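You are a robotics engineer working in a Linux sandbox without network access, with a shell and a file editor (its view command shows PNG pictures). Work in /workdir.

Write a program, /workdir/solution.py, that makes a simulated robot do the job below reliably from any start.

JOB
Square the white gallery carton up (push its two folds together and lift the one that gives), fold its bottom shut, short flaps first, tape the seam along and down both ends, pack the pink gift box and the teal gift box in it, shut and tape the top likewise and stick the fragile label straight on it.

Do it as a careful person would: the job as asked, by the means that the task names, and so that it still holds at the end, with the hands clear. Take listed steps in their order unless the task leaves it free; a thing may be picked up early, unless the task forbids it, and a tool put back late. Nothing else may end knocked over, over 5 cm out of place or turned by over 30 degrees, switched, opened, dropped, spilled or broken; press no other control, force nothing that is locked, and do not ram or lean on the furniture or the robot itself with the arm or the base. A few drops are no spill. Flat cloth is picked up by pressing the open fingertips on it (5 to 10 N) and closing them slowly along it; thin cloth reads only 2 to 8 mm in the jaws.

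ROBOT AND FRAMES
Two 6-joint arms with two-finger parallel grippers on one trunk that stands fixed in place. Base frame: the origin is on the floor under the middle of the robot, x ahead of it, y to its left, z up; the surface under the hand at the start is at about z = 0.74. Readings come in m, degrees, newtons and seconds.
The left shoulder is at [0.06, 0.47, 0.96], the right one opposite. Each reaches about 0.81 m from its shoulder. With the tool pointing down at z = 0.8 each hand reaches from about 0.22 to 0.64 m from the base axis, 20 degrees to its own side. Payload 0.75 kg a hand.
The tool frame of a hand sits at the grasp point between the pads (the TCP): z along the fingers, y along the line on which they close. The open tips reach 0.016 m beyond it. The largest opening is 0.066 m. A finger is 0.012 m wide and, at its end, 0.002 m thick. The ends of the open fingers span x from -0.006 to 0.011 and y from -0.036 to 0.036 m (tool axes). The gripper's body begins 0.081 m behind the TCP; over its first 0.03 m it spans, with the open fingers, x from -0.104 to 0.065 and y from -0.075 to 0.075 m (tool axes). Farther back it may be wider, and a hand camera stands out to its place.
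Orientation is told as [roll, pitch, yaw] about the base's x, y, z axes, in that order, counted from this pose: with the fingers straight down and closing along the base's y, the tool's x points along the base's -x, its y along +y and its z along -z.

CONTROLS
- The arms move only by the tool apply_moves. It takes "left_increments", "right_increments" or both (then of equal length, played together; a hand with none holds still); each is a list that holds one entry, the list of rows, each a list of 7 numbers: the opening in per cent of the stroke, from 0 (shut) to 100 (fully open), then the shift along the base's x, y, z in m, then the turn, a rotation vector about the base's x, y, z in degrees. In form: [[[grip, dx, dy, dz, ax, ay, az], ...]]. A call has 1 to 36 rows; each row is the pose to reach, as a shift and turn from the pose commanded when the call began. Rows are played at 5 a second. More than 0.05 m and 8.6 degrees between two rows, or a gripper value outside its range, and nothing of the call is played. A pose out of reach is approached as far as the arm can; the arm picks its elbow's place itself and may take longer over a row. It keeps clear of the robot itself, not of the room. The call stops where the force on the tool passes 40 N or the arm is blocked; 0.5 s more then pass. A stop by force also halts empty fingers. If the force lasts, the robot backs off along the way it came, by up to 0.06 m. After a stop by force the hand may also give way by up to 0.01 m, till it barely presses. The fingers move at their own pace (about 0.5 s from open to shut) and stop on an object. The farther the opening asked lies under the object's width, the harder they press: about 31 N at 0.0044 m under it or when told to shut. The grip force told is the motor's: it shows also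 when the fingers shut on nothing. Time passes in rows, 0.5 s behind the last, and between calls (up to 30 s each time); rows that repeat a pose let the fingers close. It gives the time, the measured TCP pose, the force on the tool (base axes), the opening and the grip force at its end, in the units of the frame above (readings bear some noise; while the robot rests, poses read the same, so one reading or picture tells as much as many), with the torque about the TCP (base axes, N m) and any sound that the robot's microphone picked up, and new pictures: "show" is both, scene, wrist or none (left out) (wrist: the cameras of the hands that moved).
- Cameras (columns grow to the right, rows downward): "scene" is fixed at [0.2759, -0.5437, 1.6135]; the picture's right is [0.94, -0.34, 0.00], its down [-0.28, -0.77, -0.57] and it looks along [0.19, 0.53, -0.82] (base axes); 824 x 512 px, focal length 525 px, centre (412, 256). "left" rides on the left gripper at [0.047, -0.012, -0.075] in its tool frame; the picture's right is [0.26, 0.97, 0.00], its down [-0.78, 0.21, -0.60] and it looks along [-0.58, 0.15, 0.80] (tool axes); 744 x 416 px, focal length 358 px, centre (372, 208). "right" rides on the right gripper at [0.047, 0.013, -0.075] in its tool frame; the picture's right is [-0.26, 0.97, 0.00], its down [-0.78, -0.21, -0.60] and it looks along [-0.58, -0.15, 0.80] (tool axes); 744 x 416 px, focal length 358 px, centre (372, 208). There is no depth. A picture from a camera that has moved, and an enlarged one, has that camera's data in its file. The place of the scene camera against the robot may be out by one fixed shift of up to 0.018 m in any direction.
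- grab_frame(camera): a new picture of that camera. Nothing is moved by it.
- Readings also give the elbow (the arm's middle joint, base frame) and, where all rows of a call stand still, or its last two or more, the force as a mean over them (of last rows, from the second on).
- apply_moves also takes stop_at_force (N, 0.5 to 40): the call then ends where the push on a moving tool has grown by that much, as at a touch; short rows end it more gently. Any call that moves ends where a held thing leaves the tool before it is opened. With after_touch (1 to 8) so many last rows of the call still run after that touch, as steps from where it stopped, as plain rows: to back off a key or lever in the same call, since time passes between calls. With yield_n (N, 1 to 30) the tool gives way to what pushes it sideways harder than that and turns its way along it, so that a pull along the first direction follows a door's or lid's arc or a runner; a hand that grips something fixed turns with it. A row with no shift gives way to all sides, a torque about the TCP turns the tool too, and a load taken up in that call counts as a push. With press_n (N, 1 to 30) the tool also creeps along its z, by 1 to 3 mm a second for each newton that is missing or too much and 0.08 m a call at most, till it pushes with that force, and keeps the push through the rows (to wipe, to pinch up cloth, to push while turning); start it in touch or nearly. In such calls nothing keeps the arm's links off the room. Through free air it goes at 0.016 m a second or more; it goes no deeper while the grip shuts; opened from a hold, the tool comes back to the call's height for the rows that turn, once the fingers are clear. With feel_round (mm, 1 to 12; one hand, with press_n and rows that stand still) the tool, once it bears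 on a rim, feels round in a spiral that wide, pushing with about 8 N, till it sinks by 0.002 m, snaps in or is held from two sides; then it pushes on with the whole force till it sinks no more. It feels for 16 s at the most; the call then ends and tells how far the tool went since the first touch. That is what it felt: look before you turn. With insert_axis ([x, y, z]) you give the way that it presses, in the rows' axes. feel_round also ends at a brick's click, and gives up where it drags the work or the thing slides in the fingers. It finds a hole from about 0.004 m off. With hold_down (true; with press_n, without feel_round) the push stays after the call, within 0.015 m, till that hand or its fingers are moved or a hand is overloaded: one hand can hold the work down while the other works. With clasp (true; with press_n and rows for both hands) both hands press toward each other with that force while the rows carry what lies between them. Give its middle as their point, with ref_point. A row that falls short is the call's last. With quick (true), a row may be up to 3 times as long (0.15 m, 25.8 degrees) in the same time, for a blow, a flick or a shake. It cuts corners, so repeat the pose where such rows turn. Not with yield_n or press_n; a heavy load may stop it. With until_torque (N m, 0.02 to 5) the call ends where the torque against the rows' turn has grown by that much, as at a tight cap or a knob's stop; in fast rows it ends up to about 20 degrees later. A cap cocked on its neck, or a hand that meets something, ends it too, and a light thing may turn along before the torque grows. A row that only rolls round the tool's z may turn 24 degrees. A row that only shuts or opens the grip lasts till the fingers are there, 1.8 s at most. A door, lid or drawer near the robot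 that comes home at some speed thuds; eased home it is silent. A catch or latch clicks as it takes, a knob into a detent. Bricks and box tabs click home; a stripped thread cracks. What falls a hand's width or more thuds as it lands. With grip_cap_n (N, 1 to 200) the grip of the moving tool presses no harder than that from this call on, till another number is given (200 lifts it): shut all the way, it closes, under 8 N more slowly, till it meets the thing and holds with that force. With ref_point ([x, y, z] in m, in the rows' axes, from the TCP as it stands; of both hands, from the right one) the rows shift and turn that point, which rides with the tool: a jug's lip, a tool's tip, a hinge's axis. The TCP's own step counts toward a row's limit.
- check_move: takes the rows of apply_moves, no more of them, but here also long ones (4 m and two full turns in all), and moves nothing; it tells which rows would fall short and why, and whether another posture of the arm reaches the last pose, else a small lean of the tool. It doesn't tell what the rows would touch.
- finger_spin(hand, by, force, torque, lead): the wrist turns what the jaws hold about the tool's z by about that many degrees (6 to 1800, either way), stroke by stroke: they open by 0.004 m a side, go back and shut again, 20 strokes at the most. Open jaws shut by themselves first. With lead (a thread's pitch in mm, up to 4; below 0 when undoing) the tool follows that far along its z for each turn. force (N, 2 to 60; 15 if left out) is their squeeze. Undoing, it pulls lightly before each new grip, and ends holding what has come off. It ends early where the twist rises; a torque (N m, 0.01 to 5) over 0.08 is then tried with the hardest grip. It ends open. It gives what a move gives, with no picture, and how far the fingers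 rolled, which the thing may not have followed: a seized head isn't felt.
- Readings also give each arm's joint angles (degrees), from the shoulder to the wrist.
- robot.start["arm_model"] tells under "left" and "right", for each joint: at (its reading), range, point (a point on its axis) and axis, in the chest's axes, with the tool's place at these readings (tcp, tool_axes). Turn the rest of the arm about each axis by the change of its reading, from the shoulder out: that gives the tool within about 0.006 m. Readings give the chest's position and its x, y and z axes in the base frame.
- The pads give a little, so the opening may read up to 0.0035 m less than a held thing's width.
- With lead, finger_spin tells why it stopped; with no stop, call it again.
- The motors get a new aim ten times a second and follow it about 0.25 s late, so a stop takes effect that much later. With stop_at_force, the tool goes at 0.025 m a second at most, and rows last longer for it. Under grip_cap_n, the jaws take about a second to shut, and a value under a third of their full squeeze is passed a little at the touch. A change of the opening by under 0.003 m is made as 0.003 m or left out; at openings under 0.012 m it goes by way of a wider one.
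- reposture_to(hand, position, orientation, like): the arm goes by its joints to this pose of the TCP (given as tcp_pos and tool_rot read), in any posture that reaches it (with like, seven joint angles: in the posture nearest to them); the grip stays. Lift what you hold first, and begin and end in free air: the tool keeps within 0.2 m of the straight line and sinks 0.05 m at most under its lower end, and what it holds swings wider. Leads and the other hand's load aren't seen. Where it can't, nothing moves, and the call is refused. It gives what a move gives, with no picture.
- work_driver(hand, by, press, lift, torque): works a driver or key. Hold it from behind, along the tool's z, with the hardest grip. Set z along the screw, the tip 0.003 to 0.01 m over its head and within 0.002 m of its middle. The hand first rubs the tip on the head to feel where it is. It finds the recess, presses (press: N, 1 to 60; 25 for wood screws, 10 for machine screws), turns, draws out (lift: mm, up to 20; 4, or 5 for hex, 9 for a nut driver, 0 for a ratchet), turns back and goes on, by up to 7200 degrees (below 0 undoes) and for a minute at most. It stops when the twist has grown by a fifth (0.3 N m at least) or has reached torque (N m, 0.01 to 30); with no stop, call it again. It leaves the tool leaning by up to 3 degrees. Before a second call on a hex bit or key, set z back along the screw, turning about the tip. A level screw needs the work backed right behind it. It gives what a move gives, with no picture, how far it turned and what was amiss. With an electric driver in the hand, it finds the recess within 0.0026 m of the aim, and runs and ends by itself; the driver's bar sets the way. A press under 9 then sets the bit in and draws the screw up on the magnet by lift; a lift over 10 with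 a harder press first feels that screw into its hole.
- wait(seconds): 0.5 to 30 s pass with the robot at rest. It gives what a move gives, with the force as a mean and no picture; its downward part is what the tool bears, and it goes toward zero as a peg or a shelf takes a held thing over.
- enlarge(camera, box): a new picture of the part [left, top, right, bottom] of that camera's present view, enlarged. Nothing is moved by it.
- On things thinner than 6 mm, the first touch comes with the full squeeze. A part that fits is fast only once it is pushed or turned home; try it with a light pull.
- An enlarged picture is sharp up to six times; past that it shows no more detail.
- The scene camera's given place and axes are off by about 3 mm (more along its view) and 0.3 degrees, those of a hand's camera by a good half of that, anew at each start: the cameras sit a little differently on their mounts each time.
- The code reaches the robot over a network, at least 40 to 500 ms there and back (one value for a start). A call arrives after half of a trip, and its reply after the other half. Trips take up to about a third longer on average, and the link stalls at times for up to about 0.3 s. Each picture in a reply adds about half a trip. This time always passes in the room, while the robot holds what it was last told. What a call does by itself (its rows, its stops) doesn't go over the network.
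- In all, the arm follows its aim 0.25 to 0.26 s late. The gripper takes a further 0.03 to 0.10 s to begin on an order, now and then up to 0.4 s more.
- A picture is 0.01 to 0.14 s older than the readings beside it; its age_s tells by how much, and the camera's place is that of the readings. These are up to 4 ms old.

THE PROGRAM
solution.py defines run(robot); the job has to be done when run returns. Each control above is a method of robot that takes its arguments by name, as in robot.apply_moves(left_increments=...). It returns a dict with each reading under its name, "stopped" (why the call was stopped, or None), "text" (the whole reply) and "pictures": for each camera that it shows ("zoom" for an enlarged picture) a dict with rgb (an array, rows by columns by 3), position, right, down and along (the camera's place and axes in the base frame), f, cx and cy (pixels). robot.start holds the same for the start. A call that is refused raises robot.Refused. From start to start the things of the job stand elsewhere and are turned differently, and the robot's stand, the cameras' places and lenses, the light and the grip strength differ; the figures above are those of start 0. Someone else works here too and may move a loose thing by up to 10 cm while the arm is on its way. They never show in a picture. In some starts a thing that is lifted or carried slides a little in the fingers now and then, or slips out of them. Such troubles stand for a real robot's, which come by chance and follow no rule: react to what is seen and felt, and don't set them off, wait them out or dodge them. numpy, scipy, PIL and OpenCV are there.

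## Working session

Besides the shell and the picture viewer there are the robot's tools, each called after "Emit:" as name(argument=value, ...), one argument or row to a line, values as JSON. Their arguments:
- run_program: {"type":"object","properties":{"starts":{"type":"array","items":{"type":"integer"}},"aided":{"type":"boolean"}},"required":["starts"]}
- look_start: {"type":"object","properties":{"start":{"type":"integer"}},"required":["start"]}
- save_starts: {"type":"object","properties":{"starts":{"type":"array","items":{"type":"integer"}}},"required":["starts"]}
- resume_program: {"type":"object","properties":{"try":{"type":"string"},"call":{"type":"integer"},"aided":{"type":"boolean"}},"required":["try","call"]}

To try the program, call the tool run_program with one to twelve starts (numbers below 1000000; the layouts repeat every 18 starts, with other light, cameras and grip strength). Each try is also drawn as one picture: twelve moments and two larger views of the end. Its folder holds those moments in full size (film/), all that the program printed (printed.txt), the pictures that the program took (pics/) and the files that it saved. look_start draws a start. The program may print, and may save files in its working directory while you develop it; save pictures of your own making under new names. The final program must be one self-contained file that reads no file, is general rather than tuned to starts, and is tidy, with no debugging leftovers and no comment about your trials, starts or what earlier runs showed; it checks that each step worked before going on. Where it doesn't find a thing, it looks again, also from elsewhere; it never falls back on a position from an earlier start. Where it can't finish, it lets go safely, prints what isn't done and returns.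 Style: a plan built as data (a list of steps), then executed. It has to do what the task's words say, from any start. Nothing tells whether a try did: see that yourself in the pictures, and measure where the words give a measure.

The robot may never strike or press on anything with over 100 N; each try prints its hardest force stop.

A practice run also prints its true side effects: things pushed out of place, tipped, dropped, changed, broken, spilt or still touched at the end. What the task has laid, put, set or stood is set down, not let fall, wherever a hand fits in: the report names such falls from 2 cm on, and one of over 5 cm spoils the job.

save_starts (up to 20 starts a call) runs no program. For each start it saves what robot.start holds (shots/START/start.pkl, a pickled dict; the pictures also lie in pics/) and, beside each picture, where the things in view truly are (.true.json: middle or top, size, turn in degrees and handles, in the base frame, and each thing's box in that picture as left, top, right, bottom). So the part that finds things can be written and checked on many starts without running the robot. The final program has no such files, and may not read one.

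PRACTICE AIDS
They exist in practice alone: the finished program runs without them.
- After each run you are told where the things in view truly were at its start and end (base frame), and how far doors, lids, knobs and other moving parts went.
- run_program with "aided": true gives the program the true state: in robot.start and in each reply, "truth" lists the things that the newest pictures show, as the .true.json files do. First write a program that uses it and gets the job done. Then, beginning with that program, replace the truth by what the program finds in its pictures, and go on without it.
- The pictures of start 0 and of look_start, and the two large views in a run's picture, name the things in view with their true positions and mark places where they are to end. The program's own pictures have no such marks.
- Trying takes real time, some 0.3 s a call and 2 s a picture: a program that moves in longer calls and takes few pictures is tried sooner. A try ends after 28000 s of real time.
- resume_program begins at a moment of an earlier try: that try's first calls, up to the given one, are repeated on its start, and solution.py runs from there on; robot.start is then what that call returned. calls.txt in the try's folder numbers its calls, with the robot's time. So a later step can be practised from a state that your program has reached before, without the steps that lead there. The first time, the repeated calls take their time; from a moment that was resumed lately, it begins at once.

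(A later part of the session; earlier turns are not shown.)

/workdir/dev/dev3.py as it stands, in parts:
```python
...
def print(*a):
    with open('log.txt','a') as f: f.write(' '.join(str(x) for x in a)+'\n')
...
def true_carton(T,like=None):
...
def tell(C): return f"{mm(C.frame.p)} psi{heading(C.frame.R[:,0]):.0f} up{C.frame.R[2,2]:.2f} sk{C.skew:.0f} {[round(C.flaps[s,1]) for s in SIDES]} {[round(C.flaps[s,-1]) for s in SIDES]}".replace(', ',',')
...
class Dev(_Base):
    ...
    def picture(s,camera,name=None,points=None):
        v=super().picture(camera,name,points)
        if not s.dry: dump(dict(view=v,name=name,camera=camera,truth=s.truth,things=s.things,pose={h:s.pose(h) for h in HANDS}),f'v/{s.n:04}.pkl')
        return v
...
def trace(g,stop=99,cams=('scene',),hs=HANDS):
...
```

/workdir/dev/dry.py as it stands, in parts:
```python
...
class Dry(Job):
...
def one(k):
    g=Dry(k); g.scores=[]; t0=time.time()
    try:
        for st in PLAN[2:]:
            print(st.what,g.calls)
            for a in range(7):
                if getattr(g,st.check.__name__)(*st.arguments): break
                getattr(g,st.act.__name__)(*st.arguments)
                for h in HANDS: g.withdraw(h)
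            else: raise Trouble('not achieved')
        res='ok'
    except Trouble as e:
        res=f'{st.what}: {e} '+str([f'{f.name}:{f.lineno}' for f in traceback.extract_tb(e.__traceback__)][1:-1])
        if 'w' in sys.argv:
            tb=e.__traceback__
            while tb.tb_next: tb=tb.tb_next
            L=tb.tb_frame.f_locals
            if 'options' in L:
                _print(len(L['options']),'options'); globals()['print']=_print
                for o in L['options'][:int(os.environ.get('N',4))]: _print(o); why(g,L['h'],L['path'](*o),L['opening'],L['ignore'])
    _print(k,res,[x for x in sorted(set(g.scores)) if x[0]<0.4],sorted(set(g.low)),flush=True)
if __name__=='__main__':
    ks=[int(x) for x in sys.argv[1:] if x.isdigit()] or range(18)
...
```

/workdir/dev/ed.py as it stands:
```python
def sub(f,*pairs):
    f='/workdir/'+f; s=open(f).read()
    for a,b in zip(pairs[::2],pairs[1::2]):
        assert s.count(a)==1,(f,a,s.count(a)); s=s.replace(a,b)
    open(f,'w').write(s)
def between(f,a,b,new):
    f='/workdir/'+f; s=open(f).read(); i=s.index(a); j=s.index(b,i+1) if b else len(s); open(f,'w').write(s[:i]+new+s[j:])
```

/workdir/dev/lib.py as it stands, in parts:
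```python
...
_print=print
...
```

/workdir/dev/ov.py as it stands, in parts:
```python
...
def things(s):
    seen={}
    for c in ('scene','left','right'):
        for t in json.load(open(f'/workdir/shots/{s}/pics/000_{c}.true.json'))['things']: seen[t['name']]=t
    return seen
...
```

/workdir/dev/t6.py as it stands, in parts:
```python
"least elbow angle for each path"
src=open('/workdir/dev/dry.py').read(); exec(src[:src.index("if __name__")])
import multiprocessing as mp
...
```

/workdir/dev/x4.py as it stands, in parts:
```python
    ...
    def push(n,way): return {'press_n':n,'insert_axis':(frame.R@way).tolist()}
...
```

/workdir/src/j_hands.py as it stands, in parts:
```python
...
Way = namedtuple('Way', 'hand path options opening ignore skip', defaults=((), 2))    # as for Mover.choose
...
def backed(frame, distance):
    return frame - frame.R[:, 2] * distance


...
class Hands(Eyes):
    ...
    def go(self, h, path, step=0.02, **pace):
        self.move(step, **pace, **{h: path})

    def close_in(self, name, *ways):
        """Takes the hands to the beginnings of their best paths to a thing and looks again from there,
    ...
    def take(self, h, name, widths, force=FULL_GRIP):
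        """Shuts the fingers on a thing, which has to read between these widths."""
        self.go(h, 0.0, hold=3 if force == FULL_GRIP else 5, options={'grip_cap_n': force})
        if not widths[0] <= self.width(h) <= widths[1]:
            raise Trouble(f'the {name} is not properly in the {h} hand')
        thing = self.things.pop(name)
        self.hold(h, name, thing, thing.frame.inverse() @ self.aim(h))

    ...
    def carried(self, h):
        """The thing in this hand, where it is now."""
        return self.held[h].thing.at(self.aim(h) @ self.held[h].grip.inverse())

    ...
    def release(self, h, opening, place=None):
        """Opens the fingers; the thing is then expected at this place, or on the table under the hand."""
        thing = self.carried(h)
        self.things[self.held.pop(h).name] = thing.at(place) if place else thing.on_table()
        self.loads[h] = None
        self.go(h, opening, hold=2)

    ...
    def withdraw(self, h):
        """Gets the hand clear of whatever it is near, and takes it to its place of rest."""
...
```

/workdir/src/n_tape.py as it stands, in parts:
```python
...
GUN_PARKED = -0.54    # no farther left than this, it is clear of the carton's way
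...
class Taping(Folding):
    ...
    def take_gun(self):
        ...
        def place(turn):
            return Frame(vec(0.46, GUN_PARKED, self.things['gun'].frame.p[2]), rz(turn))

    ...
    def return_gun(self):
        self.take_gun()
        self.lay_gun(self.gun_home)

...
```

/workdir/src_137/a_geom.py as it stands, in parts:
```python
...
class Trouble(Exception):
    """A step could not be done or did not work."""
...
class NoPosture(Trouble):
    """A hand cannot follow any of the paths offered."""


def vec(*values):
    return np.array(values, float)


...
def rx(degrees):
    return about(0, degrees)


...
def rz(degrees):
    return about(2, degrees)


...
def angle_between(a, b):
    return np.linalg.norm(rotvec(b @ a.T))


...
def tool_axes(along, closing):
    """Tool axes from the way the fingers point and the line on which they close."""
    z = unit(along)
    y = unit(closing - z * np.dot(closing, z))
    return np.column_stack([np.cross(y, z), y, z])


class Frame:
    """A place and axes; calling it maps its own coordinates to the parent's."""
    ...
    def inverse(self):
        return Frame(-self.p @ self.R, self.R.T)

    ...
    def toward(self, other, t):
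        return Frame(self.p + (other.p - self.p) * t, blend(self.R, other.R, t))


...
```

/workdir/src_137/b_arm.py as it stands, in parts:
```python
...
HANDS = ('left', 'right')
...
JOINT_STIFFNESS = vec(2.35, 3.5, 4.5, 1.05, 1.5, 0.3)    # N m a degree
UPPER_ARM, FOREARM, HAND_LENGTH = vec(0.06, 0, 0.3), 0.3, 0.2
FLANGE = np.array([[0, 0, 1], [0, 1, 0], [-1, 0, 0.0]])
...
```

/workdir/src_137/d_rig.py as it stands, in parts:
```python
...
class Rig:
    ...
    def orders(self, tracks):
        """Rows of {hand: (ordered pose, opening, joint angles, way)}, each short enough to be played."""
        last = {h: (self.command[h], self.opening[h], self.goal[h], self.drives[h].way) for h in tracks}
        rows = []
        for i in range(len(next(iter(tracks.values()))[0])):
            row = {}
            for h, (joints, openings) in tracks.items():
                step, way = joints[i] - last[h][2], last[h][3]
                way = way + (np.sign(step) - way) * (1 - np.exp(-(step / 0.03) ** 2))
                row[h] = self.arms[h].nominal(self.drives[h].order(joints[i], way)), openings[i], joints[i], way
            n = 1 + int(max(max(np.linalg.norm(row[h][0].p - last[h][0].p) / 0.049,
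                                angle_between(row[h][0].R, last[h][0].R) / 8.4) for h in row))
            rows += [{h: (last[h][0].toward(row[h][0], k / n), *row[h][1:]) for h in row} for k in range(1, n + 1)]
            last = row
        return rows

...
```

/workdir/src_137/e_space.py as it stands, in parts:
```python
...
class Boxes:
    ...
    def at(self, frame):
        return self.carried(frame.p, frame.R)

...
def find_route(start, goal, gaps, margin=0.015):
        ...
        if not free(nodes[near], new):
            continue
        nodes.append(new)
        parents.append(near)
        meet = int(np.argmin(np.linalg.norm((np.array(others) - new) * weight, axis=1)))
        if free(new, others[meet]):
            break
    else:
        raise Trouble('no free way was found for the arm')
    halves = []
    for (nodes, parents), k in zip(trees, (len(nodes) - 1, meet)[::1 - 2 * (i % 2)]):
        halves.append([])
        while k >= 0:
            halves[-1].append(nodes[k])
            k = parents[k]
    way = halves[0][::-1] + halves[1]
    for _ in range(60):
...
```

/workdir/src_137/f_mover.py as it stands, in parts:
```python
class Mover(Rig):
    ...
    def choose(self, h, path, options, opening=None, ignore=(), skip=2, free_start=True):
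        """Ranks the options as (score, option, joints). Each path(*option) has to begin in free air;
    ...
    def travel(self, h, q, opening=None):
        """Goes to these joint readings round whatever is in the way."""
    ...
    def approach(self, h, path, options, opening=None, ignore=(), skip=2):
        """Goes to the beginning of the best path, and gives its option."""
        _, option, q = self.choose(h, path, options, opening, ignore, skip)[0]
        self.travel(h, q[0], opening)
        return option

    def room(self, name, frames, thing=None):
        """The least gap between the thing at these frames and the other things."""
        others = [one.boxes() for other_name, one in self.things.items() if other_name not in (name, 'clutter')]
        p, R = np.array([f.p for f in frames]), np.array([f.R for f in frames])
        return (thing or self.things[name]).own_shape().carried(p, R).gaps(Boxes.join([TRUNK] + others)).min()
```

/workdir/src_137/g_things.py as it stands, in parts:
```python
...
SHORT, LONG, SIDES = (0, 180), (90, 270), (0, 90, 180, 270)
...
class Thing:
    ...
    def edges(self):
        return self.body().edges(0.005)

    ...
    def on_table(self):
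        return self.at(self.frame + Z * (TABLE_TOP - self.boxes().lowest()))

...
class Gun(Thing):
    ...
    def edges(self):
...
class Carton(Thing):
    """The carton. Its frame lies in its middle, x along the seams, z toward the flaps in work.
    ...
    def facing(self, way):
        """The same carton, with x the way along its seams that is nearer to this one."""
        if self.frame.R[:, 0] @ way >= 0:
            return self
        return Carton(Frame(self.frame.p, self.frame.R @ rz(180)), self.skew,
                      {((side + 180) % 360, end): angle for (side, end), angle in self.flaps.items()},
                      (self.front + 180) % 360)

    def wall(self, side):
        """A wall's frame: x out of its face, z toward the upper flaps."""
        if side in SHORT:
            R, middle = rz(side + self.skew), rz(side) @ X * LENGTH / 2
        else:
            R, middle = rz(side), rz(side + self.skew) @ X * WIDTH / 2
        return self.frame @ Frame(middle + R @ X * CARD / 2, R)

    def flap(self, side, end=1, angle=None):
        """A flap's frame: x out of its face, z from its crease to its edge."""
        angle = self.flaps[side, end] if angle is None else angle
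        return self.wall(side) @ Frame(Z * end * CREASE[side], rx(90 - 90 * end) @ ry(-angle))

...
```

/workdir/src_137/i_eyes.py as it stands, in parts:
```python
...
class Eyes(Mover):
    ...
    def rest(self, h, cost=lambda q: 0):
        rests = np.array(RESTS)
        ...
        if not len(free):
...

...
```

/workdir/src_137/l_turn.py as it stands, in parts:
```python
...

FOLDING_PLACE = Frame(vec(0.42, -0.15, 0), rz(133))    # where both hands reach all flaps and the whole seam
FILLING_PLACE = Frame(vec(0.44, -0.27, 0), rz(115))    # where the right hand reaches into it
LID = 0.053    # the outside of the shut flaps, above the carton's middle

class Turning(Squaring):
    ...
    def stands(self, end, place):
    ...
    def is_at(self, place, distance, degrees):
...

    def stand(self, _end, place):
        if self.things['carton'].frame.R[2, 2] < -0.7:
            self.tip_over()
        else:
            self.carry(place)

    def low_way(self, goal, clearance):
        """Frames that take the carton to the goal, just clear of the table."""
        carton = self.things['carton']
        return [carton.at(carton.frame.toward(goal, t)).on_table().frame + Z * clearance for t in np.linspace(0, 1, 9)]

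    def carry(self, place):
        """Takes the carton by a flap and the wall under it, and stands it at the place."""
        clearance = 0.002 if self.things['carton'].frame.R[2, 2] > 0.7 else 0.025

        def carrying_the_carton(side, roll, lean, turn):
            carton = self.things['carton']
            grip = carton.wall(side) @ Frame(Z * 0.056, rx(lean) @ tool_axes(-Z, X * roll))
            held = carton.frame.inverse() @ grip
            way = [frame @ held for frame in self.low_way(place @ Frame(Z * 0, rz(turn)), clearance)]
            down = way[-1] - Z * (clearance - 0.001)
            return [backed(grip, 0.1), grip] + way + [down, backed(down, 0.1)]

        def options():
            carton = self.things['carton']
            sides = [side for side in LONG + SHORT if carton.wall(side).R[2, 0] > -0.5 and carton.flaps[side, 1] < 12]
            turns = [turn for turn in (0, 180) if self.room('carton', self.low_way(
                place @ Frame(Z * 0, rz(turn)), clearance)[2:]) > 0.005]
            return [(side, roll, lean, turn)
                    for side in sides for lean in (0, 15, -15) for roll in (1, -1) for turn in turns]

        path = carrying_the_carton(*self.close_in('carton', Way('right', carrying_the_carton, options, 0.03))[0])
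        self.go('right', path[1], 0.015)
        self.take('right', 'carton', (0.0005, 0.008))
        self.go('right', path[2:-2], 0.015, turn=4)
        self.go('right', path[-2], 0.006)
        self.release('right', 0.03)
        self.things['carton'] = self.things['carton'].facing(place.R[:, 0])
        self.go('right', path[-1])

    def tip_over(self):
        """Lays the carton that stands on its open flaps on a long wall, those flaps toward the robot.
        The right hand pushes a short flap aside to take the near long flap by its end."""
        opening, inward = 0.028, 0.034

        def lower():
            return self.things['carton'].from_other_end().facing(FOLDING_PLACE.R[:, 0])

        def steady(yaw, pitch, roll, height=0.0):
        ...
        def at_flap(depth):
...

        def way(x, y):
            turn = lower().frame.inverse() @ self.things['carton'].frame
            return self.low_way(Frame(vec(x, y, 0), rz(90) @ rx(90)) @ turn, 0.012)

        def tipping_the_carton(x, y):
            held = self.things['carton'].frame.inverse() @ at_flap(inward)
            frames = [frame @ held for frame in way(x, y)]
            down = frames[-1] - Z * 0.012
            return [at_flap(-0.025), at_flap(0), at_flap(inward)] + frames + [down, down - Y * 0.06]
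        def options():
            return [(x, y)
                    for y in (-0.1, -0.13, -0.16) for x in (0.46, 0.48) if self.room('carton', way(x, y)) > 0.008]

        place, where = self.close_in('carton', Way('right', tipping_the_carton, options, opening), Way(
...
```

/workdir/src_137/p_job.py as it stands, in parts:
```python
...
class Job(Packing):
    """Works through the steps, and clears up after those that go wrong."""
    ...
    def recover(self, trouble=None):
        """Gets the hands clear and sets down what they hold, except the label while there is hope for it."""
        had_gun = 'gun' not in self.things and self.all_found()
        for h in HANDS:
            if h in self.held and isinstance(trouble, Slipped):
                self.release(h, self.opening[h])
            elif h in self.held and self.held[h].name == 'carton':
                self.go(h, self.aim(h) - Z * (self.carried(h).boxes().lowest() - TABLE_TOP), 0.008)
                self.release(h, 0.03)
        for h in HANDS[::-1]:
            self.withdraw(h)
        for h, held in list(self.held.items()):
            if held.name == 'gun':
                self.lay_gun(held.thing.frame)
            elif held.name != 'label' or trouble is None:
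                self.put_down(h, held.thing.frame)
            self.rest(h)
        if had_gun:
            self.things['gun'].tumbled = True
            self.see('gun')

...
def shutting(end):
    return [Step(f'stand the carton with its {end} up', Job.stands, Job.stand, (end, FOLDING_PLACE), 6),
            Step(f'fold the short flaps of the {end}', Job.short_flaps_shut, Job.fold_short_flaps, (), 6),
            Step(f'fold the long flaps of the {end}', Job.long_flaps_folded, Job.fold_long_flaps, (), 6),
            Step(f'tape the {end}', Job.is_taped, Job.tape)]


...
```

```bash
cd /workdir && python3 - <<'E'
exec(open('dev/ed.py').read())
sub('src/d_rig.py','''        """Rows of {hand: (ordered pose, opening, joint angles, way)}, each short enough to be played."""''',
'''        """Rows of {hand: (ordered pose, opening, joint angles, way)}, each short enough to be played.
        A stretched arm bends slowly, else it takes its own friction for a push."""''',
'''                                angle_between(row[h][0].R, last[h][0].R) / 8.4) for h in row))''',
'''                                angle_between(row[h][0].R, last[h][0].R) / 8.4,
                                (row[h][2] - last[h][2])[2] / np.interp(last[h][2][2], *ELBOW_PACE)) for h in row))''')
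sub('src/b_arm.py','''UPPER_ARM, FOREARM''','''ELBOW_PACE = (42, 50, 60), (0.9, 2, 20)                  # degrees a row, by the elbow's angle
UPPER_ARM, FOREARM''')
sub('src/p_job.py','''        for h in HANDS[::-1]:
            self.withdraw(h)
''','''        for h in ('right', 'left') * 2:
            with contextlib.suppress(Trouble):
                self.withdraw(h)
''',"Job.is_taped, Job.tape)]","Job.is_taped, Job.tape, (), 6)]")
sub('src/l_turn.py',"vec(0.42, -0.15, 0)","vec(0.408, -0.153, 0)")
E
cat > dev/x9.py <<'E'
def experiment(g):
    g.stands('top',FILLING_PLACE)
    trace(g,cams=('scene',),hs=('right',))
    sw=g.sweep
    def sweep(h,c,o=None):
        sw(h,c,o); g.picture('scene','trace',(g.things.get('carton') or g.carried('right')).edges()[0]); print(' sweep',g.n,h,tell(true_carton(g.truth,g.things.get('carton'))))
    g.sweep=sweep
    g.tip_over()
    for h in HANDS: g.withdraw(h)
    del g.sweep
E
dev/mk dev/x9.py; sed -n 140,279p src/g_things.py
```

```text
built
    def __init__(self, frame):
        super().__init__(frame, GUN_SHAPE, 'glowing', self.bright, self.dull)

    def forms(self):
        return [self.at(Frame(self.frame.p, rz(heading(self.frame.R[:, 0])) @ rx(roll))).on_table()
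                for roll in ((0, 180) if self.tumbled else (0,))]

    def edges(self):
        rings = [ring(GUN_ROLL + Z * TAPE_HALF, HUB_RADIUS, 7.5)] + [
            ring(middle + Z * side * half, radius, step) for side in (-1, 1) for middle, radius, half, step in
            ((GUN_ROLL, ROLL_RADIUS, TAPE_HALF, 7.5), (GUN_ROLLER, ROLLER_RADIUS, 0.026, 6))]
        points, ways = self.band.edges(0.004)
        lengthwise = np.abs(ways[:, 2]) < 0.5
        points, ways = map(np.concatenate, zip(GUN_HANDLE.edges(0.008), (points[lengthwise], ways[lengthwise]), *rings))
        return self.frame(points), ways @ self.frame.R.T


class Carton(Thing):
    """The carton. Its frame lies in its middle, x along the seams, z toward the flaps in work.
    A wall is named by the heading of its outer face, a flap by its wall and its end (1 upper, -1 lower).
    Skew is how far the short walls are turned from square; flap angles count inward from straight."""
    period = 180

    def __init__(self, frame, skew, flaps, front):
        super().__init__(frame, None, 'white')
        self.skew, self.flaps, self.front = skew, flaps, front

    @property
    def spread(self):
        """A flap stays straight until it is bent; the carton can rock only where it stands on its flaps."""
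        in_work = self.frame.R[2, 2] > 0.7 and not self.is_shut(1)
        flaps = [10 if end == 1 and in_work or 4 < self.flaps[side, end] < 80 else 0.3
                 for end in (1, -1) for side in SIDES]
        rock = 0.8 if abs(self.frame.R[2, 2]) > 0.7 else 0.05
        return 0.01, 0.01, 4, rock, rock, 5, *flaps

    def is_shut(self, end):
        return min(self.flaps[side, end] for side in LONG) >= 85

    def bent(self, flaps, skew=None):
        return Carton(self.frame, self.skew if skew is None else skew, {**self.flaps, **flaps}, self.front)

    def varied(self, p):
        flaps = zip([(side, end) for end in (1, -1) for side in SIDES], p[6:])
        carton = self.bent({flap: self.flaps[flap] + change for flap, change in flaps}, self.skew + p[5])
        rocked = spin(vec(p[3], p[4], 0) + rotvec(self.level().R @ self.frame.R.T))
        return carton.at(self.frame.turned(rocked, self.frame.p)).moved(*p[:3]).on_table()

    def resting(self):
        """The frames in which it can come to rest on an end or a wall, the nearest first."""
        ups = [self.frame.R[:, 2], -self.frame.R[:, 2]] + [self.wall(side).R[:, 0] for side in SIDES]
        return [self.frame.righted(up) for up in sorted(ups, key=lambda up: -up[2]) if up[2] > 0.15]

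    def level(self):
        return self.resting()[0]

    def forms(self):
        """Let go aslant, it falls either way; with no flap folded it shears; untaped flaps spring open."""
        if self.level().R[2] @ self.frame.R[2] < 0.98:
            return [self.at(frame).on_table() for frame in self.resting()]
        if max(self.flaps.values()) < 15:
            return [self] + [self.sheared(skew).on_table()
                             for skew in (-88, -63, -40, -15, 5) if abs(skew - self.skew) > 10]
        if min(self.flaps[side, 1] for side in LONG) > 30:
            return [self, self.bent({(side, 1): 52 if self.is_shut(1) else 90 for side in LONG})]
        return [self]

    def base(self):
        """The middle of the front wall's inner face: x away from the upper flaps, z into the carton."""
        return self.wall(self.front) @ Frame(-X * CARD / 2, -np.column_stack([Z, Y, X]))

    def sheared(self, skew):
        """The carton with another skew, its front wall left where it is."""
        carton = self.bent({}, skew)
        return carton.at(carton.frame + (self.base().p - carton.base().p))

    def from_other_end(self):
        """The same carton, with z toward its other flaps."""
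        return Carton(Frame(self.frame.p, self.frame.R @ rx(180)), -self.skew,
                      {(-side % 360, -end): angle for (side, end), angle in self.flaps.items()}, -self.front % 360)

    def facing(self, way):
        """The same carton, with x the way along its seams that is nearer to this one."""
        if self.frame.R[:, 0] @ way >= 0:
            return self
        return Carton(Frame(self.frame.p, self.frame.R @ rz(180)), self.skew,
                      {((side + 180) % 360, end): angle for (side, end), angle in self.flaps.items()},
                      (self.front + 180) % 360)

    def wall(self, side):
        """A wall's frame: x out of its face, z toward the upper flaps."""
        if side in SHORT:
            R, middle = rz(side + self.skew), rz(side) @ X * LENGTH / 2
        else:
            R, middle = rz(side), rz(side + self.skew) @ X * WIDTH / 2
        return self.frame @ Frame(middle + R @ X * CARD / 2, R)

    def flap(self, side, end=1, angle=None):
        """A flap's frame: x out of its face, z from its crease to its edge."""
        angle = self.flaps[side, end] if angle is None else angle
        return self.wall(side) @ Frame(Z * end * CREASE[side], rx(90 - 90 * end) @ ry(-angle))

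    def boxes(self):
        parts = []
        for side in SIDES:
            half = (WIDTH if side in SHORT else LENGTH) / 2
            wall = Boxes.spanning((-CARD / 2, CARD / 2, -half, half, -CREASE[side], CREASE[side]))
            flap = Boxes.spanning((-CARD / 2, CARD / 2, INSET - half, half - INSET, 0, FLAP))
            parts += [wall.at(self.wall(side))] + [flap.at(self.flap(side, end)) for end in (1, -1)]
        return Boxes.join(parts)

    def body(self):
        """It is too dark inside to see through the middle."""
        across = WIDTH / 2 * cosd(self.skew)
        screen = Boxes.spanning((-LENGTH / 2, LENGTH / 2, -across, across, -0.001, 0.001))
        return Boxes.join([self.boxes(), screen.at(self.frame)])

    def coloured_toward(self, eye, points):
        """The cut edges of the flaps are brown, and so is the tape on a shut end."""
        body = self.body()
        entries = body.entries(eye, points)
        box = entries.max(-1).argmin(0)
        entry = entries[box, np.arange(len(points))]
        hit = eye + (points - eye) * np.minimum(entry.max(-1, keepdims=True), 9)
        outer = ((hit - body.middle[box]) * body.axes[box, :, 2]).sum(1) > 0.004 - FLAP / 2
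        cut = (box % 3 > 0) & (entry.argmax(-1) > 0) & outer
        _, y, z = self.frame.local(hit).T
        taped = (np.abs(y) < TAPE_HALF) & np.where(z > 0, self.is_shut(1), self.is_shut(-1))
        return np.isfinite(entry[:, 0]) & (box < 12) & ~cut & ~taped

    def edges(self):
        return self.boxes().edges(0.01)


def flat_carton():
    """The carton as it comes: on its front wall, with its bottom flaps toward the robot."""
    flaps = {(side, end): 0.0 for side in SIDES for end in (1, -1)}
    return Carton(Frame(vec(0, 0, 0), np.column_stack([Y, -Z, -X])), -88.0, flaps, 90).on_table()
```

Emit:
resume_program(
  try="138_start118",
  call=368,
  aided=true,
)

```text
start 118: the program ran to its end; ended at 807 s after 43 calls; force stops 0; side effects: none; picture: runs/141_start118/film.png
truly, at the start (base frame, m): white gallery carton middle [0.47, -0.07, 0.742], turned -90.0 degrees; pink gift box middle [0.384, 0.211, 0.757], turned -86.0 degrees; white gallery carton inside top [0.425, -0.07, 0.813], turned -90.0 degrees; teal gift box middle [0.47, 0.209, 0.757], turned -83.0 degrees; fragile label middle [0.586, 0.203, 0.815], turned -84.0 degrees; white gallery carton left bottom flap middle [0.388, -0.04, 0.748], turned to 0.0 degrees (shut 90.0, open 0.0); white gallery carton front bottom flap middle [0.384, -0.07, 0.742], turned to 0.0 degrees (shut 90.0, open 0.0); white gallery carton left wall middle [0.47, -0.04, 0.748], turned to 2.0 degrees (shut 90.0, open 0.0); white gallery carton back bottom flap middle [0.384, -0.21, 0.751], turned to 0.0 degrees (shut 90.0, open 0.0); label feeder middle [0.612, 0.205, 0.777], turned -84.0 degrees; white gallery carton back wall middle [0.47, -0.21, 0.751], turned to 178.0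 degrees (shut 90.0, open 0.0); white gallery carton left top flap middle [0.552, -0.04, 0.748], turned to 0.0 degrees (shut 90.0, open 0.0); white gallery carton front top flap middle [0.556, -0.07, 0.742], turned to 0.0 degrees (shut 90.0, open 0.0); white gallery carton back top flap middle [0.556, -0.21, 0.751], turned to 0.0 degrees (shut 90.0, open 0.0)
truly, at the end (base frame, m): white gallery carton middle [0.472, -0.083, 0.742], turned 85.0 degrees; pink gift box middle [0.384, 0.211, 0.757], turned -86.0 degrees; teal gift box middle [0.47, 0.209, 0.757], turned -83.0 degrees; fragile label middle [0.586, 0.203, 0.815], turned -84.0 degrees; white gallery carton left top flap middle [0.383, -0.166, 0.813], turned to 15.9 degrees (shut 90.0, open 0.0); white gallery carton left wall middle [0.463, -0.183, 0.814], turned to 88.6 degrees (shut 90.0, open 0.0); red tape gun middle [0.51, -0.554, 0.769], turned -16.0 degrees; white gallery carton back top flap middle [0.386, -0.072, 0.886], turned to -0.3 degrees (shut 90.0, open 0.0); white gallery carton back wall middle [0.472, -0.08, 0.885], turned to 91.4 degrees (shut 90.0, open 0.0); white gallery carton back bottom flap middle [0.522, -0.085, 0.85], turned to 90.5 degrees (shut 90.0, open 0.0); white gallery carton front top flap middle [0.386, -0.076, 0.742], turned to 1.1 degrees (shut 90.0, open 0.0); label feeder middle [0.612, 0.205, 0.777], turned -84.0 degrees; white gallery carton front bottom flap middle [0.522, -0.088, 0.777], turned to 90.5 degrees (shut 90.0, open 0.0); white gallery carton right top flap middle [0.399, 0.027, 0.813], turned to -0.0 degrees (shut 90.0, open 0.0)
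truly, parts that move: white gallery carton left bottom flap turns from 90 (shut) to 0 (open) degrees: 0 at the start, -0.3 to 155.4 on the way, 93.9 at the end; white gallery carton front bottom flap turns from 90 (shut) to 0 (open) degrees: 0 at the start, -1.4 to 90.6 on the way, 90.5 at the end; white gallery carton left wall turns from 90 (shut) to 0 (open) degrees: 2 at the start, 2 to 135 on the way, 88.6 at the end; white gallery carton back bottom flap turns from 90 (shut) to 0 (open) degrees: 0 at the start, -1.5 to 90.7 on the way, 90.5 at the end; white gallery carton back wall turns from 90 (shut) to 0 (open) degrees: 178 at the start, 45 to 178 on the way, 91.4 at the end; white gallery carton left top flap turns from 90 (shut) to 0 (open) degrees: 0 at the start, 0 to 34.7 on the way, 15.9 at the end; white gallery carton front top flap turns from 90 (shut) to 0 (open) degrees: 0 at the start, -1.3 to 1.7 on the way, 1.1 at the end; white gallery carton back top flap turns from 90 (shut) to 0 (open) degrees: 0 at the start, -0.4 to 5 on the way, -0.3 at the end
```

```bash
cd /workdir && dev/log 141 40 200 | grep -v "^  \[" | tail -20
```

```text
 sweep 373 right [ 432 -145  861] psi132 up-1.00 sk1 [0,1,0,1] [94,91,95,90]
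   373 r tipping_the_carton [0.46, -0.1]
 trace 375 travel:793 [ 432 -145  861] psi132 up-1.00 sk1 [0,1,0,1] [94,91,95,90]
 sweep 377 left [ 432 -145  861] psi132 up-1.00 sk1 [0,1,0,1] [94,91,95,90]
   377 l steadying_the_carton [160, 45, 180]
  see 381 carton 3v b0.93 s0.07 T[ 432 -145  861] psi132 up-1.00 sk1 [0,1,0,1] [94,91,95,90] | d[-1  4  0] r[0 0 0] sk-0 [0,1,0,1] [-1,-1,-1,-1]
 trace 383 close_in:1556 [ 432 -145  861] psi132 up-1.00 sk1 [0,1,0,1] [94,91,95,90]
 trace 387 tip_over:1886 [ 433 -145  861] psi132 up-1.00 sk1 [0,1,0,1] [94,91,95,90]
 trace 389 tip_over:1887 [ 433 -143  861] psi132 up-1.00 sk1 [0,2,0,0] [94,91,95,90]
 trace 391 tip_over:1888 [ 433 -143  861] psi132 up-1.00 sk1 [0,2,31,0] [94,91,95,90]
 trace 395 take:1563 [ 432 -143  861] psi132 up-1.00 sk1 [0,1,34,0] [94,91,95,90]
 trace 397 tip_over:1891 [ 429 -138  862] psi-47 up1.00 sk-1 [95,91,94,90] [34,2,0,0]
 sweep 399 left [ 429 -138  861] psi133 up-1.00 sk1 [0,1,34,0] [94,91,95,90]
 trace 401 tip_over:1894 [ 426 -139  875] psi133 up-1.00 sk1 [0,1,34,0] [94,90,95,90]
 trace 403 tip_over:1895 [455 -97 824] psi91 up-0.01 sk-1 [94,90,94,90] [0,0,34,1]
 trace 405 tip_over:1896 [454 -97 814] psi91 up-0.00 sk1 [0,1,33,0] [94,90,94,90]
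 trace 407 release:1598 [472 -82 814] psi85 up-0.00 sk1 [0,1,16,0] [94,90,94,90]
 trace 409 tip_over:1898 [472 -82 814] psi85 up-0.00 sk1 [0,1,16,0] [94,90,94,90]
 sweep 411 right [472 -82 814] psi85 up0.00 sk1 [0,1,16,0] [94,90,94,90]
end call 411 real 66 cpu 3
```

```bash
cd /workdir && cat > dev/t7.py <<'E'
"standing the lying carton up from displaced places"
src=open('/workdir/dev/dry.py').read(); exec(src[:src.index("if __name__")])
import multiprocessing as mp
def one(a):
    k,x,y,psi=a
    g=Dry(k); g.scores=[]; g.end='top'; g.things['gun']=g.things['gun'].at(g.things['gun'].frame+Y*min(0,GUN_PARKED-g.things['gun'].frame.p[1]))
    g.things['carton']=Carton(Frame(vec(x,y,0),rz(psi)@rx(-90)),1,{(s,e):90 if e<0 else 16*(s==180) for s in SIDES for e in(1,-1)},90).on_table()
    if g.room('carton',[g.things['carton'].frame])<0: return
    for h in HANDS: g.rest(h)
    res='ok'; t=time.time()
    try:
        for n in range(4):
            if g.stands('top',FILLING_PLACE): break
            g.stand('top',FILLING_PLACE)
            for h in HANDS: g.withdraw(h)
    except Trouble as e: res=f'FAIL {e} '+str([f'{f.name}' for f in traceback.extract_tb(e.__traceback__)][2:])
    if res!='ok' or g.low or 'a' in sys.argv or n>1: _print(a,res,n,g.scores,sorted(set(g.low)) or '',round(time.time()-t),flush=True)
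if __name__=='__main__':
    with mp.Pool(2) as p: p.map(one,[(10,x,y,psi) for x in (.38,.416,.46,.51) for y in (-.16,-.117,-.06) for psi in (65,80,100,112,125)],1)
E
time python3 dev/t7.py
```

```text
(10, 0.38, -0.16, 65) FAIL the right hand has no posture for carrying the carton ['carry', 'close_in', 'approach', 'approach', 'choose', 'choose'] 0 []  0
(10, 0.38, -0.16, 80) FAIL the right hand has no posture for carrying the carton ['carry', 'close_in', 'approach', 'approach', 'choose', 'choose'] 0 []  0
(10, 0.38, -0.16, 100) FAIL the right hand has no posture for carrying the carton ['carry', 'close_in', 'approach', 'approach', 'choose', 'choose'] 0 []  0
(10, 0.38, -0.16, 112) FAIL the right hand has no posture for carrying the carton ['carry', 'close_in', 'approach', 'approach', 'choose', 'choose'] 0 []  0
(10, 0.38, -0.117, 65) FAIL the right hand has no posture for carrying the carton ['carry', 'close_in', 'approach', 'approach', 'choose', 'choose'] 0 []  0
(10, 0.38, -0.117, 80) FAIL the right hand has no posture for carrying the carton ['carry', 'close_in', 'approach', 'approach', 'choose', 'choose'] 0 []  0
(10, 0.38, -0.117, 100) FAIL the right hand has no posture for carrying the carton ['carry', 'close_in', 'approach', 'approach', 'choose', 'choose'] 0 []  0
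(10, 0.38, -0.117, 112) FAIL the right hand has no posture for carrying the carton ['carry', 'close_in', 'approach', 'approach', 'choose', 'choose'] 0 []  0
(10, 0.38, -0.117, 125) FAIL the right hand has no posture for carrying the carton ['carry', 'close_in', 'approach', 'approach', 'choose', 'choose'] 0 []  0
(10, 0.38, -0.06, 65) FAIL the right hand has no posture for carrying the carton ['carry', 'close_in', 'approach', 'approach', 'choose', 'choose'] 0 []  0
(10, 0.38, -0.06, 80) FAIL the right hand has no posture for carrying the carton ['carry', 'close_in', 'approach', 'approach', 'choose', 'choose'] 0 []  0
(10, 0.38, -0.06, 100) FAIL the right hand has no posture for carrying the carton ['carry', 'close_in', 'approach', 'approach', 'choose', 'choose'] 0 []  0
(10, 0.38, -0.06, 112) FAIL the right hand has no posture for carrying the carton ['carry', 'close_in', 'approach', 'approach', 'choose', 'choose'] 0 []  0
(10, 0.38, -0.06, 125) FAIL the right hand has no posture for carrying the carton ['carry', 'close_in', 'approach', 'approach', 'choose', 'choose'] 0 []  0
(10, 0.416, -0.16, 80) FAIL the right hand has no posture for carrying the carton ['carry', 'close_in', 'approach', 'approach', 'choose', 'choose'] 0 []  0
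(10, 0.416, -0.16, 100) FAIL the right hand has no posture for carrying the carton ['carry', 'close_in', 'approach', 'approach', 'choose', 'choose'] 0 []  0
(10, 0.38, -0.16, 125) FAIL no free way was found for the arm ['carry', 'close_in', 'approach', 'approach', 'travel', 'find_route'] 0 []  10
(10, 0.416, -0.117, 65) FAIL the right hand has no posture for carrying the carton ['carry', 'close_in', 'approach', 'approach', 'choose', 'choose'] 0 []  0
(10, 0.416, -0.117, 80) FAIL the right hand has no posture for carrying the carton ['carry', 'close_in', 'approach', 'approach', 'choose', 'choose'] 0 []  0
(10, 0.416, -0.117, 100) FAIL the right hand has no posture for carrying the carton ['carry', 'close_in', 'approach', 'approach', 'choose', 'choose'] 0 []  0
(10, 0.416, -0.16, 112) FAIL no free way was found for the arm ['carry', 'close_in', 'approach', 'approach', 'travel', 'find_route'] 0 []  11
(10, 0.416, -0.117, 125) FAIL the right hand has no posture for carrying the carton ['carry', 'close_in', 'approach', 'approach', 'choose', 'choose'] 0 []  0
(10, 0.416, -0.06, 65) FAIL the right hand has no posture for carrying the carton ['carry', 'close_in', 'approach', 'approach', 'choose', 'choose'] 0 []  0
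(10, 0.416, -0.06, 80) FAIL the right hand has no posture for carrying the carton ['carry', 'close_in', 'approach', 'approach', 'choose', 'choose'] 0 []  0
(10, 0.416, -0.06, 100) FAIL the right hand has no posture for carrying the carton ['carry', 'close_in', 'approach', 'approach', 'choose', 'choose'] 0 []  0
(10, 0.416, -0.06, 125) FAIL the right hand has no posture for carrying the carton ['carry', 'close_in', 'approach', 'approach', 'choose', 'choose'] 0 []  0
(10, 0.416, -0.117, 112) FAIL no free way was found for the arm ['carry', 'close_in', 'approach', 'approach', 'travel', 'find_route'] 0 []  12
real	0m31.739s
user	0m57.762s
sys	0m4.123s
```

```bash
cd /workdir && python3 - <<'E'
exec(open('dev/ed.py').read())
between('src/l_turn.py','    def stand(self, _end, place):','    def tip_over(self):','''    def stand(self, _end, place):
        """A carton that lies too near the robot to be stood up is first pushed farther off."""
        upright = self.things['carton'].frame.R[2, 2]
        if upright < -0.7:
            return self.tip_over()
        try:
            self.carry(place)
        except NoPosture:
            if upright > 0.7:
                raise
            self.carry(LYING_PLACES[0], sliding=True)

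    def low_way(self, goal, clearance):
        """Frames that take the carton to the goal, just clear of the table."""
        carton = self.things['carton']
        return [carton.at(carton.frame.toward(goal, t)).on_table().frame + Z * clearance for t in np.linspace(0, 1, 9)]

    def carry(self, place, sliding=False):
        """Takes the carton by a straight flap and the wall under it, and sets it at the place.
        For sliding it, the end of a long flap will do, even of a half folded one."""
        clearance = 0.002 if sliding or self.things['carton'].frame.R[2, 2] > 0.7 else 0.025
        back = 0.045 if sliding else 0.1

        def carrying_the_carton(side, roll, lean, turn):
            carton = self.things['carton']
            face = carton.flap(side) if sliding else carton.wall(side)
            grip = face @ Frame(Z * 0.056, rx(lean) @ tool_axes(-Z, X * roll))
            held = carton.frame.inverse() @ grip
            way = [frame @ held for frame in self.low_way(place @ Frame(Z * 0, rz(turn)), clearance)]
            down = way[-1] - Z * (clearance - 0.001)
            return [backed(grip, back), grip] + way + [down, backed(down, back)]

        def options():
            carton = self.things['carton']
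            sides = [side for side in (LONG if sliding else LONG + SHORT)
                     if carton.wall(side).R[2, 0] > -0.5 and carton.flaps[side, 1] < (60 if sliding else 12)]
            ways = {turn: self.low_way(place @ Frame(Z * 0, rz(turn)), clearance) for turn in (0, 180)}
            turns = [turn for turn, way in ways.items() if self.room('carton', way[2:]) > 0.005
                     and not (sliding and angle_between(way[0].R, way[-1].R) > 90)]
            return [(side, roll, lean, turn) for side in sides for lean in (0, 15, -15, 30, -30, 45, -45)[:3 + 4 * sliding]
                    for roll in (1, -1) for turn in turns]

        opening = 0.02 if sliding else 0.03
        path = carrying_the_carton(*self.close_in('carton', Way('right', carrying_the_carton, options, opening))[0])
        self.go('right', path[1], 0.015)
        self.take('right', 'carton', (0.0005, 0.008))
        self.go('right', path[2:-2], 0.015, turn=4)
        self.go('right', path[-2], 0.006)
        self.release('right', opening)
        self.things['carton'] = self.things['carton'].facing(place.R[:, 0])
        self.go('right', path[-1])

''')
sub('src/l_turn.py','''        def way(x, y):
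            turn = lower().frame.inverse() @ self.things['carton'].frame
            return self.low_way(Frame(vec(x, y, 0), rz(90) @ rx(90)) @ turn, 0.012)

        def tipping_the_carton(x, y):
            held = self.things['carton'].frame.inverse() @ at_flap(inward)
            frames = [frame @ held for frame in way(x, y)]
''','''        def way(place):
            return self.low_way(place @ Frame(Z * 0, rx(180)) @ lower().frame.inverse() @ self.things['carton'].frame,
                                0.012)

        def tipping_the_carton(place):
            held = self.things['carton'].frame.inverse() @ at_flap(inward)
            frames = [frame @ held for frame in way(place)]
''','''            return [(x, y)
                    for y in (-0.1, -0.13, -0.16) for x in (0.46, 0.48) if self.room('carton', way(x, y)) > 0.008]
''','''            return [(place,) for place in LYING_PLACES if self.room('carton', way(place)) > 0.008]
''','''LID = 0.053''','''LYING_PLACES = [Frame(vec(x, y, 0), rz(90) @ rx(-90)) for x in (0.48, 0.46) for y in (-0.1, -0.13, -0.16)]
LID = 0.053''')
sub('src/f_mover.py','''        """Goes to the beginning of the best path, and gives its option."""
        _, option, q = self.choose(h, path, options, opening, ignore, skip)[0]
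        self.travel(h, q[0], opening)
        return option
''','''        """Goes to the beginning of the best path to which there is a way, and gives its option."""
        for _, option, q in self.choose(h, path, options, opening, ignore, skip)[:3]:
            with contextlib.suppress(NoPosture):
                self.travel(h, q[0], opening)
                return option
        raise NoPosture(f'the {h} hand has no free way for {path.__name__.replace("_", " ")}')
''')
sub('src/e_space.py',"raise Trouble('no free way","raise NoPosture('no free way")
sub('src/a_geom.py','"""A hand cannot follow any of the paths offered."""','"""A hand cannot follow any of the paths offered, or cannot get to them."""')
E
time python3 dev/t7.py | cut -c1-200
```

```text
(10, 0.38, -0.16, 65) FAIL the right hand has no posture for carrying the carton ['carry', 'close_in', 'approach', 'approach', 'choose', 'choose'] 0 []  0
(10, 0.38, -0.16, 80) FAIL the right hand has no posture for carrying the carton ['carry', 'close_in', 'approach', 'approach', 'choose', 'choose'] 0 []  0
(10, 0.38, -0.16, 100) FAIL the right hand has no posture for carrying the carton ['carry', 'close_in', 'approach', 'approach', 'choose', 'choose'] 0 []  0
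(10, 0.38, -0.16, 112) ok 2 [(0.1, 'carrying_the_carton'), (0.88, 'carrying_the_carton')]  7
(10, 0.38, -0.117, 65) FAIL the right hand has no posture for carrying the carton ['carry', 'close_in', 'approach', 'approach', 'choose', 'choose'] 0 []  0
(10, 0.38, -0.117, 80) FAIL the right hand has no posture for carrying the carton ['carry', 'close_in', 'approach', 'approach', 'choose', 'choose'] 0 []  0
(10, 0.38, -0.117, 100) FAIL the right hand has no posture for carrying the carton ['carry', 'close_in', 'approach', 'approach', 'choose', 'choose'] 0 []  0
(10, 0.38, -0.117, 112) ok 2 [(0.21, 'carrying_the_carton'), (0.88, 'carrying_the_carton')]  10
(10, 0.38, -0.117, 125) ok 2 [(0.81, 'carrying_the_carton'), (0.88, 'carrying_the_carton')]  4
(10, 0.38, -0.06, 65) FAIL the right hand has no posture for carrying the carton ['carry', 'close_in', 'approach', 'approach', 'choose', 'choose'] 0 []  0
(10, 0.38, -0.06, 80) FAIL the right hand has no posture for carrying the carton ['carry', 'close_in', 'approach', 'approach', 'choose', 'choose'] 0 []  0
(10, 0.38, -0.06, 100) FAIL the right hand has no posture for carrying the carton ['carry', 'close_in', 'approach', 'approach', 'choose', 'choose'] 0 []  0
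(10, 0.38, -0.06, 112) ok 2 [(0.68, 'carrying_the_carton'), (0.88, 'carrying_the_carton')]  2
(10, 0.38, -0.06, 125) ok 2 [(0.81, 'carrying_the_carton'), (0.88, 'carrying_the_carton')]  2
(10, 0.416, -0.16, 80) ok 2 [(0.33, 'carrying_the_carton'), (0.88, 'carrying_the_carton')]  2
(10, 0.416, -0.16, 112) ok 2 [(0.54, 'carrying_the_carton'), (0.88, 'carrying_the_carton')]  25
(10, 0.416, -0.16, 100) ok 2 [(0.39, 'carrying_the_carton'), (0.88, 'carrying_the_carton')] ['carry:71 r-trunk 1'] 28
(10, 0.416, -0.117, 65) ok 2 [(0.17, 'carrying_the_carton'), (0.88, 'carrying_the_carton')]  2
(10, 0.416, -0.117, 80) ok 2 [(0.3, 'carrying_the_carton'), (0.88, 'carrying_the_carton')]  2
(10, 0.416, -0.117, 100) ok 2 [(0.42, 'carrying_the_carton'), (0.88, 'carrying_the_carton')]  2
(10, 0.416, -0.117, 125) ok 2 [(0.81, 'carrying_the_carton'), (0.88, 'carrying_the_carton')]  2
(10, 0.416, -0.06, 65) ok 2 [(0.11, 'carrying_the_carton'), (0.88, 'carrying_the_carton')] ['carry:71 r-trunk 2'] 2
(10, 0.416, -0.06, 80) FAIL the right hand has no free way for carrying the carton ['carry', 'close_in', 'approach', 'approach'] 0 []  13
(10, 0.416, -0.06, 100) ok 2 [(0.81, 'carrying_the_carton'), (0.88, 'carrying_the_carton')]  2
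(10, 0.416, -0.06, 125) ok 2 [(0.85, 'carrying_the_carton'), (0.88, 'carrying_the_carton')]  2
real	1m28.676s
user	2m40.962s
sys	0m13.347s
```

```bash
cd /workdir && python3 - <<'E'
exec(open('dev/ed.py').read())
sub('src/l_turn.py','''        back = 0.045 if sliding else 0.1
''','''        back, opening, most_lean = (0.045, 0.02, 45) if sliding else (0.1, 0.03, 15)
''','''            return [(side, roll, lean, turn) for side in sides for lean in (0, 15, -15, 30, -30, 45, -45)[:3 + 4 * sliding]
                    for roll in (1, -1) for turn in turns]

        opening = 0.02 if sliding else 0.03
''','''            leans = sorted(range(most_lean, -most_lean - 1, -15), key=abs)
            return [(side, roll, lean, turn) for side in sides for lean in leans for roll in (1, -1) for turn in turns]

''')
sub('src/n_tape.py','''        self.take_gun()
        where, = self.close_in('carton', Way('left', holding''','''        if 'right' not in self.held and not self.is_at(FOLDING_PLACE, 0.022, 3.5):
            with contextlib.suppress(NoPosture):
                self.carry(FOLDING_PLACE, sliding=True)
                self.withdraw('right')
        self.take_gun()
        where, = self.close_in('carton', Way('left', holding''')
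E
time python3 dev/t5.py | cut -c1-200; dev/mk dev/plan.py PATIENCE=3
```

```text
(0, 0, 0) ok [-49, 66] 
(0, 0, 10) ok [-49, 66] 
(0, 0, -10) ok [-49, 66] 
(np.float64(0.04), np.float64(0.0), 0) ok [-49, 66] 
(np.float64(0.028), np.float64(0.028), 0) ok [-49, 66] 
(np.float64(0.0), np.float64(0.04), 0) ok [-49, 66] 
(np.float64(-0.028), np.float64(0.028), 0) ok [-49, 66] 
(np.float64(-0.04), np.float64(0.0), 0) ok [-49, 66] 
(np.float64(-0.028), np.float64(-0.028), 0) ok [-49, 66] 
(np.float64(-0.0), np.float64(-0.04), 0) ok [-49, 66] 
(np.float64(0.028), np.float64(-0.028), 0) ok [-49, 66] 
(np.float64(0.09), np.float64(0.0), 0) ok [-49, 66] 
(np.float64(0.064), np.float64(0.064), 0) ok [-49, 66] 
(np.float64(0.0), np.float64(0.09), 0) ok [-49, 66] 
(np.float64(-0.064), np.float64(0.064), 0) ok [-49, 66] 
(np.float64(-0.09), np.float64(0.0), 0) ok [-49, 66] 
(np.float64(-0.064), np.float64(-0.064), 0) ok [-49, 66] 
(np.float64(-0.0), np.float64(-0.09), 0) ok [-49, 66] 
(np.float64(0.064), np.float64(-0.064), 0) ok [-49, 66] 
built
real	0m18.629s
user	0m35.525s
sys	0m0.142s
```

Emit:
resume_program(
  try="138_start123",
  call=222,
  aided=true,
)

```text
start 123: the program ran to its end; ended at 1612 s after 610 calls; force stops 0; side effects: none; picture: runs/142_start123/film.png
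truly, at the start (base frame, m): white gallery carton middle [0.42, -0.12, 0.742], turned -90.0 degrees; pink gift box middle [0.311, 0.145, 0.757], turned -89.0 degrees; white gallery carton inside top [0.375, -0.12, 0.813], turned -90.0 degrees; teal gift box middle [0.435, 0.158, 0.757], turned -94.0 degrees; fragile label middle [0.536, 0.142, 0.815], turned -86.0 degrees; white gallery carton back wall middle [0.42, -0.26, 0.751], turned to 178.0 degrees (shut 90.0, open 0.0); white gallery carton left wall middle [0.42, -0.09, 0.748], turned to 2.0 degrees (shut 90.0, open 0.0); white gallery carton front bottom flap middle [0.334, -0.12, 0.742], turned to 0.0 degrees (shut 90.0, open 0.0); white gallery carton back bottom flap middle [0.334, -0.26, 0.751], turned to 0.0 degrees (shut 90.0, open 0.0); white gallery carton left bottom flap middle [0.338, -0.09, 0.748], turned to 0.0 degrees (shut 90.0, open 0.0); label feeder middle [0.562, 0.144, 0.777], turned -86.0 degrees; white gallery carton front top flap middle [0.506, -0.12, 0.742], turned to 0.0 degrees (shut 90.0, open 0.0); white gallery carton left top flap middle [0.502, -0.09, 0.748], turned to 0.0 degrees (shut 90.0, open 0.0); white gallery carton back top flap middle [0.506, -0.26, 0.751], turned to 0.0 degrees (shut 90.0, open 0.0); carton leaflet middle [0.766, -0.194, 0.873], turned -89.0 degrees
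truly, at the end (base frame, m): white gallery carton middle [0.461, -0.115, 0.792], turned -50.0 degrees; fragile label middle [0.429, -0.142, 0.845], turned -140.0 degrees; white gallery carton back top flap middle [0.383, -0.189, 0.843], turned to 90.3 degrees (shut 90.0, open 0.0); white gallery carton back wall middle [0.355, -0.212, 0.792], turned to 92.5 degrees (shut 90.0, open 0.0); white gallery carton right top flap middle [0.45, -0.215, 0.839], turned to 90.9 degrees (shut 90.0, open 0.0); red tape gun middle [0.441, -0.554, 0.769], turned -22.0 degrees; white gallery carton right wall middle [0.474, -0.242, 0.792], turned to 87.5 degrees (shut 90.0, open 0.0); white gallery carton front top flap middle [0.434, -0.138, 0.843], turned to 90.4 degrees (shut 90.0, open 0.0); white gallery carton back bottom flap middle [0.383, -0.189, 0.742], turned to 90.0 degrees (shut 90.0, open 0.0); white gallery carton left top flap middle [0.367, -0.112, 0.836], turned to 94.3 degrees (shut 90.0, open 0.0); white gallery carton left wall middle [0.343, -0.086, 0.792], turned to 87.5 degrees (shut 90.0, open 0.0); label feeder middle [0.562, 0.144, 0.777], turned -86.0 degrees
truly, parts that move: white gallery carton back wall turns from 90 (shut) to 0 (open) degrees: 178 at the start, 92.4 to 178 on the way, 92.5 at the end; white gallery carton left wall turns from 90 (shut) to 0 (open) degrees: 2 at the start, 2 to 87.6 on the way, 87.5 at the end; white gallery carton front bottom flap turns from 90 (shut) to 0 (open) degrees: 0 at the start, 0 to 90.5 on the way, 90 at the end; white gallery carton back bottom flap turns from 90 (shut) to 0 (open) degrees: 0 at the start, 0 to 90.4 on the way, 90 at the end; white gallery carton left bottom flap turns from 90 (shut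) to 0 (open) degrees: 0 at the start, 0 to 92.9 on the way, 89.7 at the end; white gallery carton front top flap turns from 90 (shut) to 0 (open) degrees: 0 at the start, -0.8 to 90.5 on the way, 90.4 at the end; white gallery carton left top flap turns from 90 (shut) to 0 (open) degrees: 0 at the start, 0 to 156.8 on the way, 94.3 at the end; white gallery carton back top flap turns from 90 (shut) to 0 (open) degrees: 0 at the start, 0 to 90.4 on the way, 90.3 at the end
```

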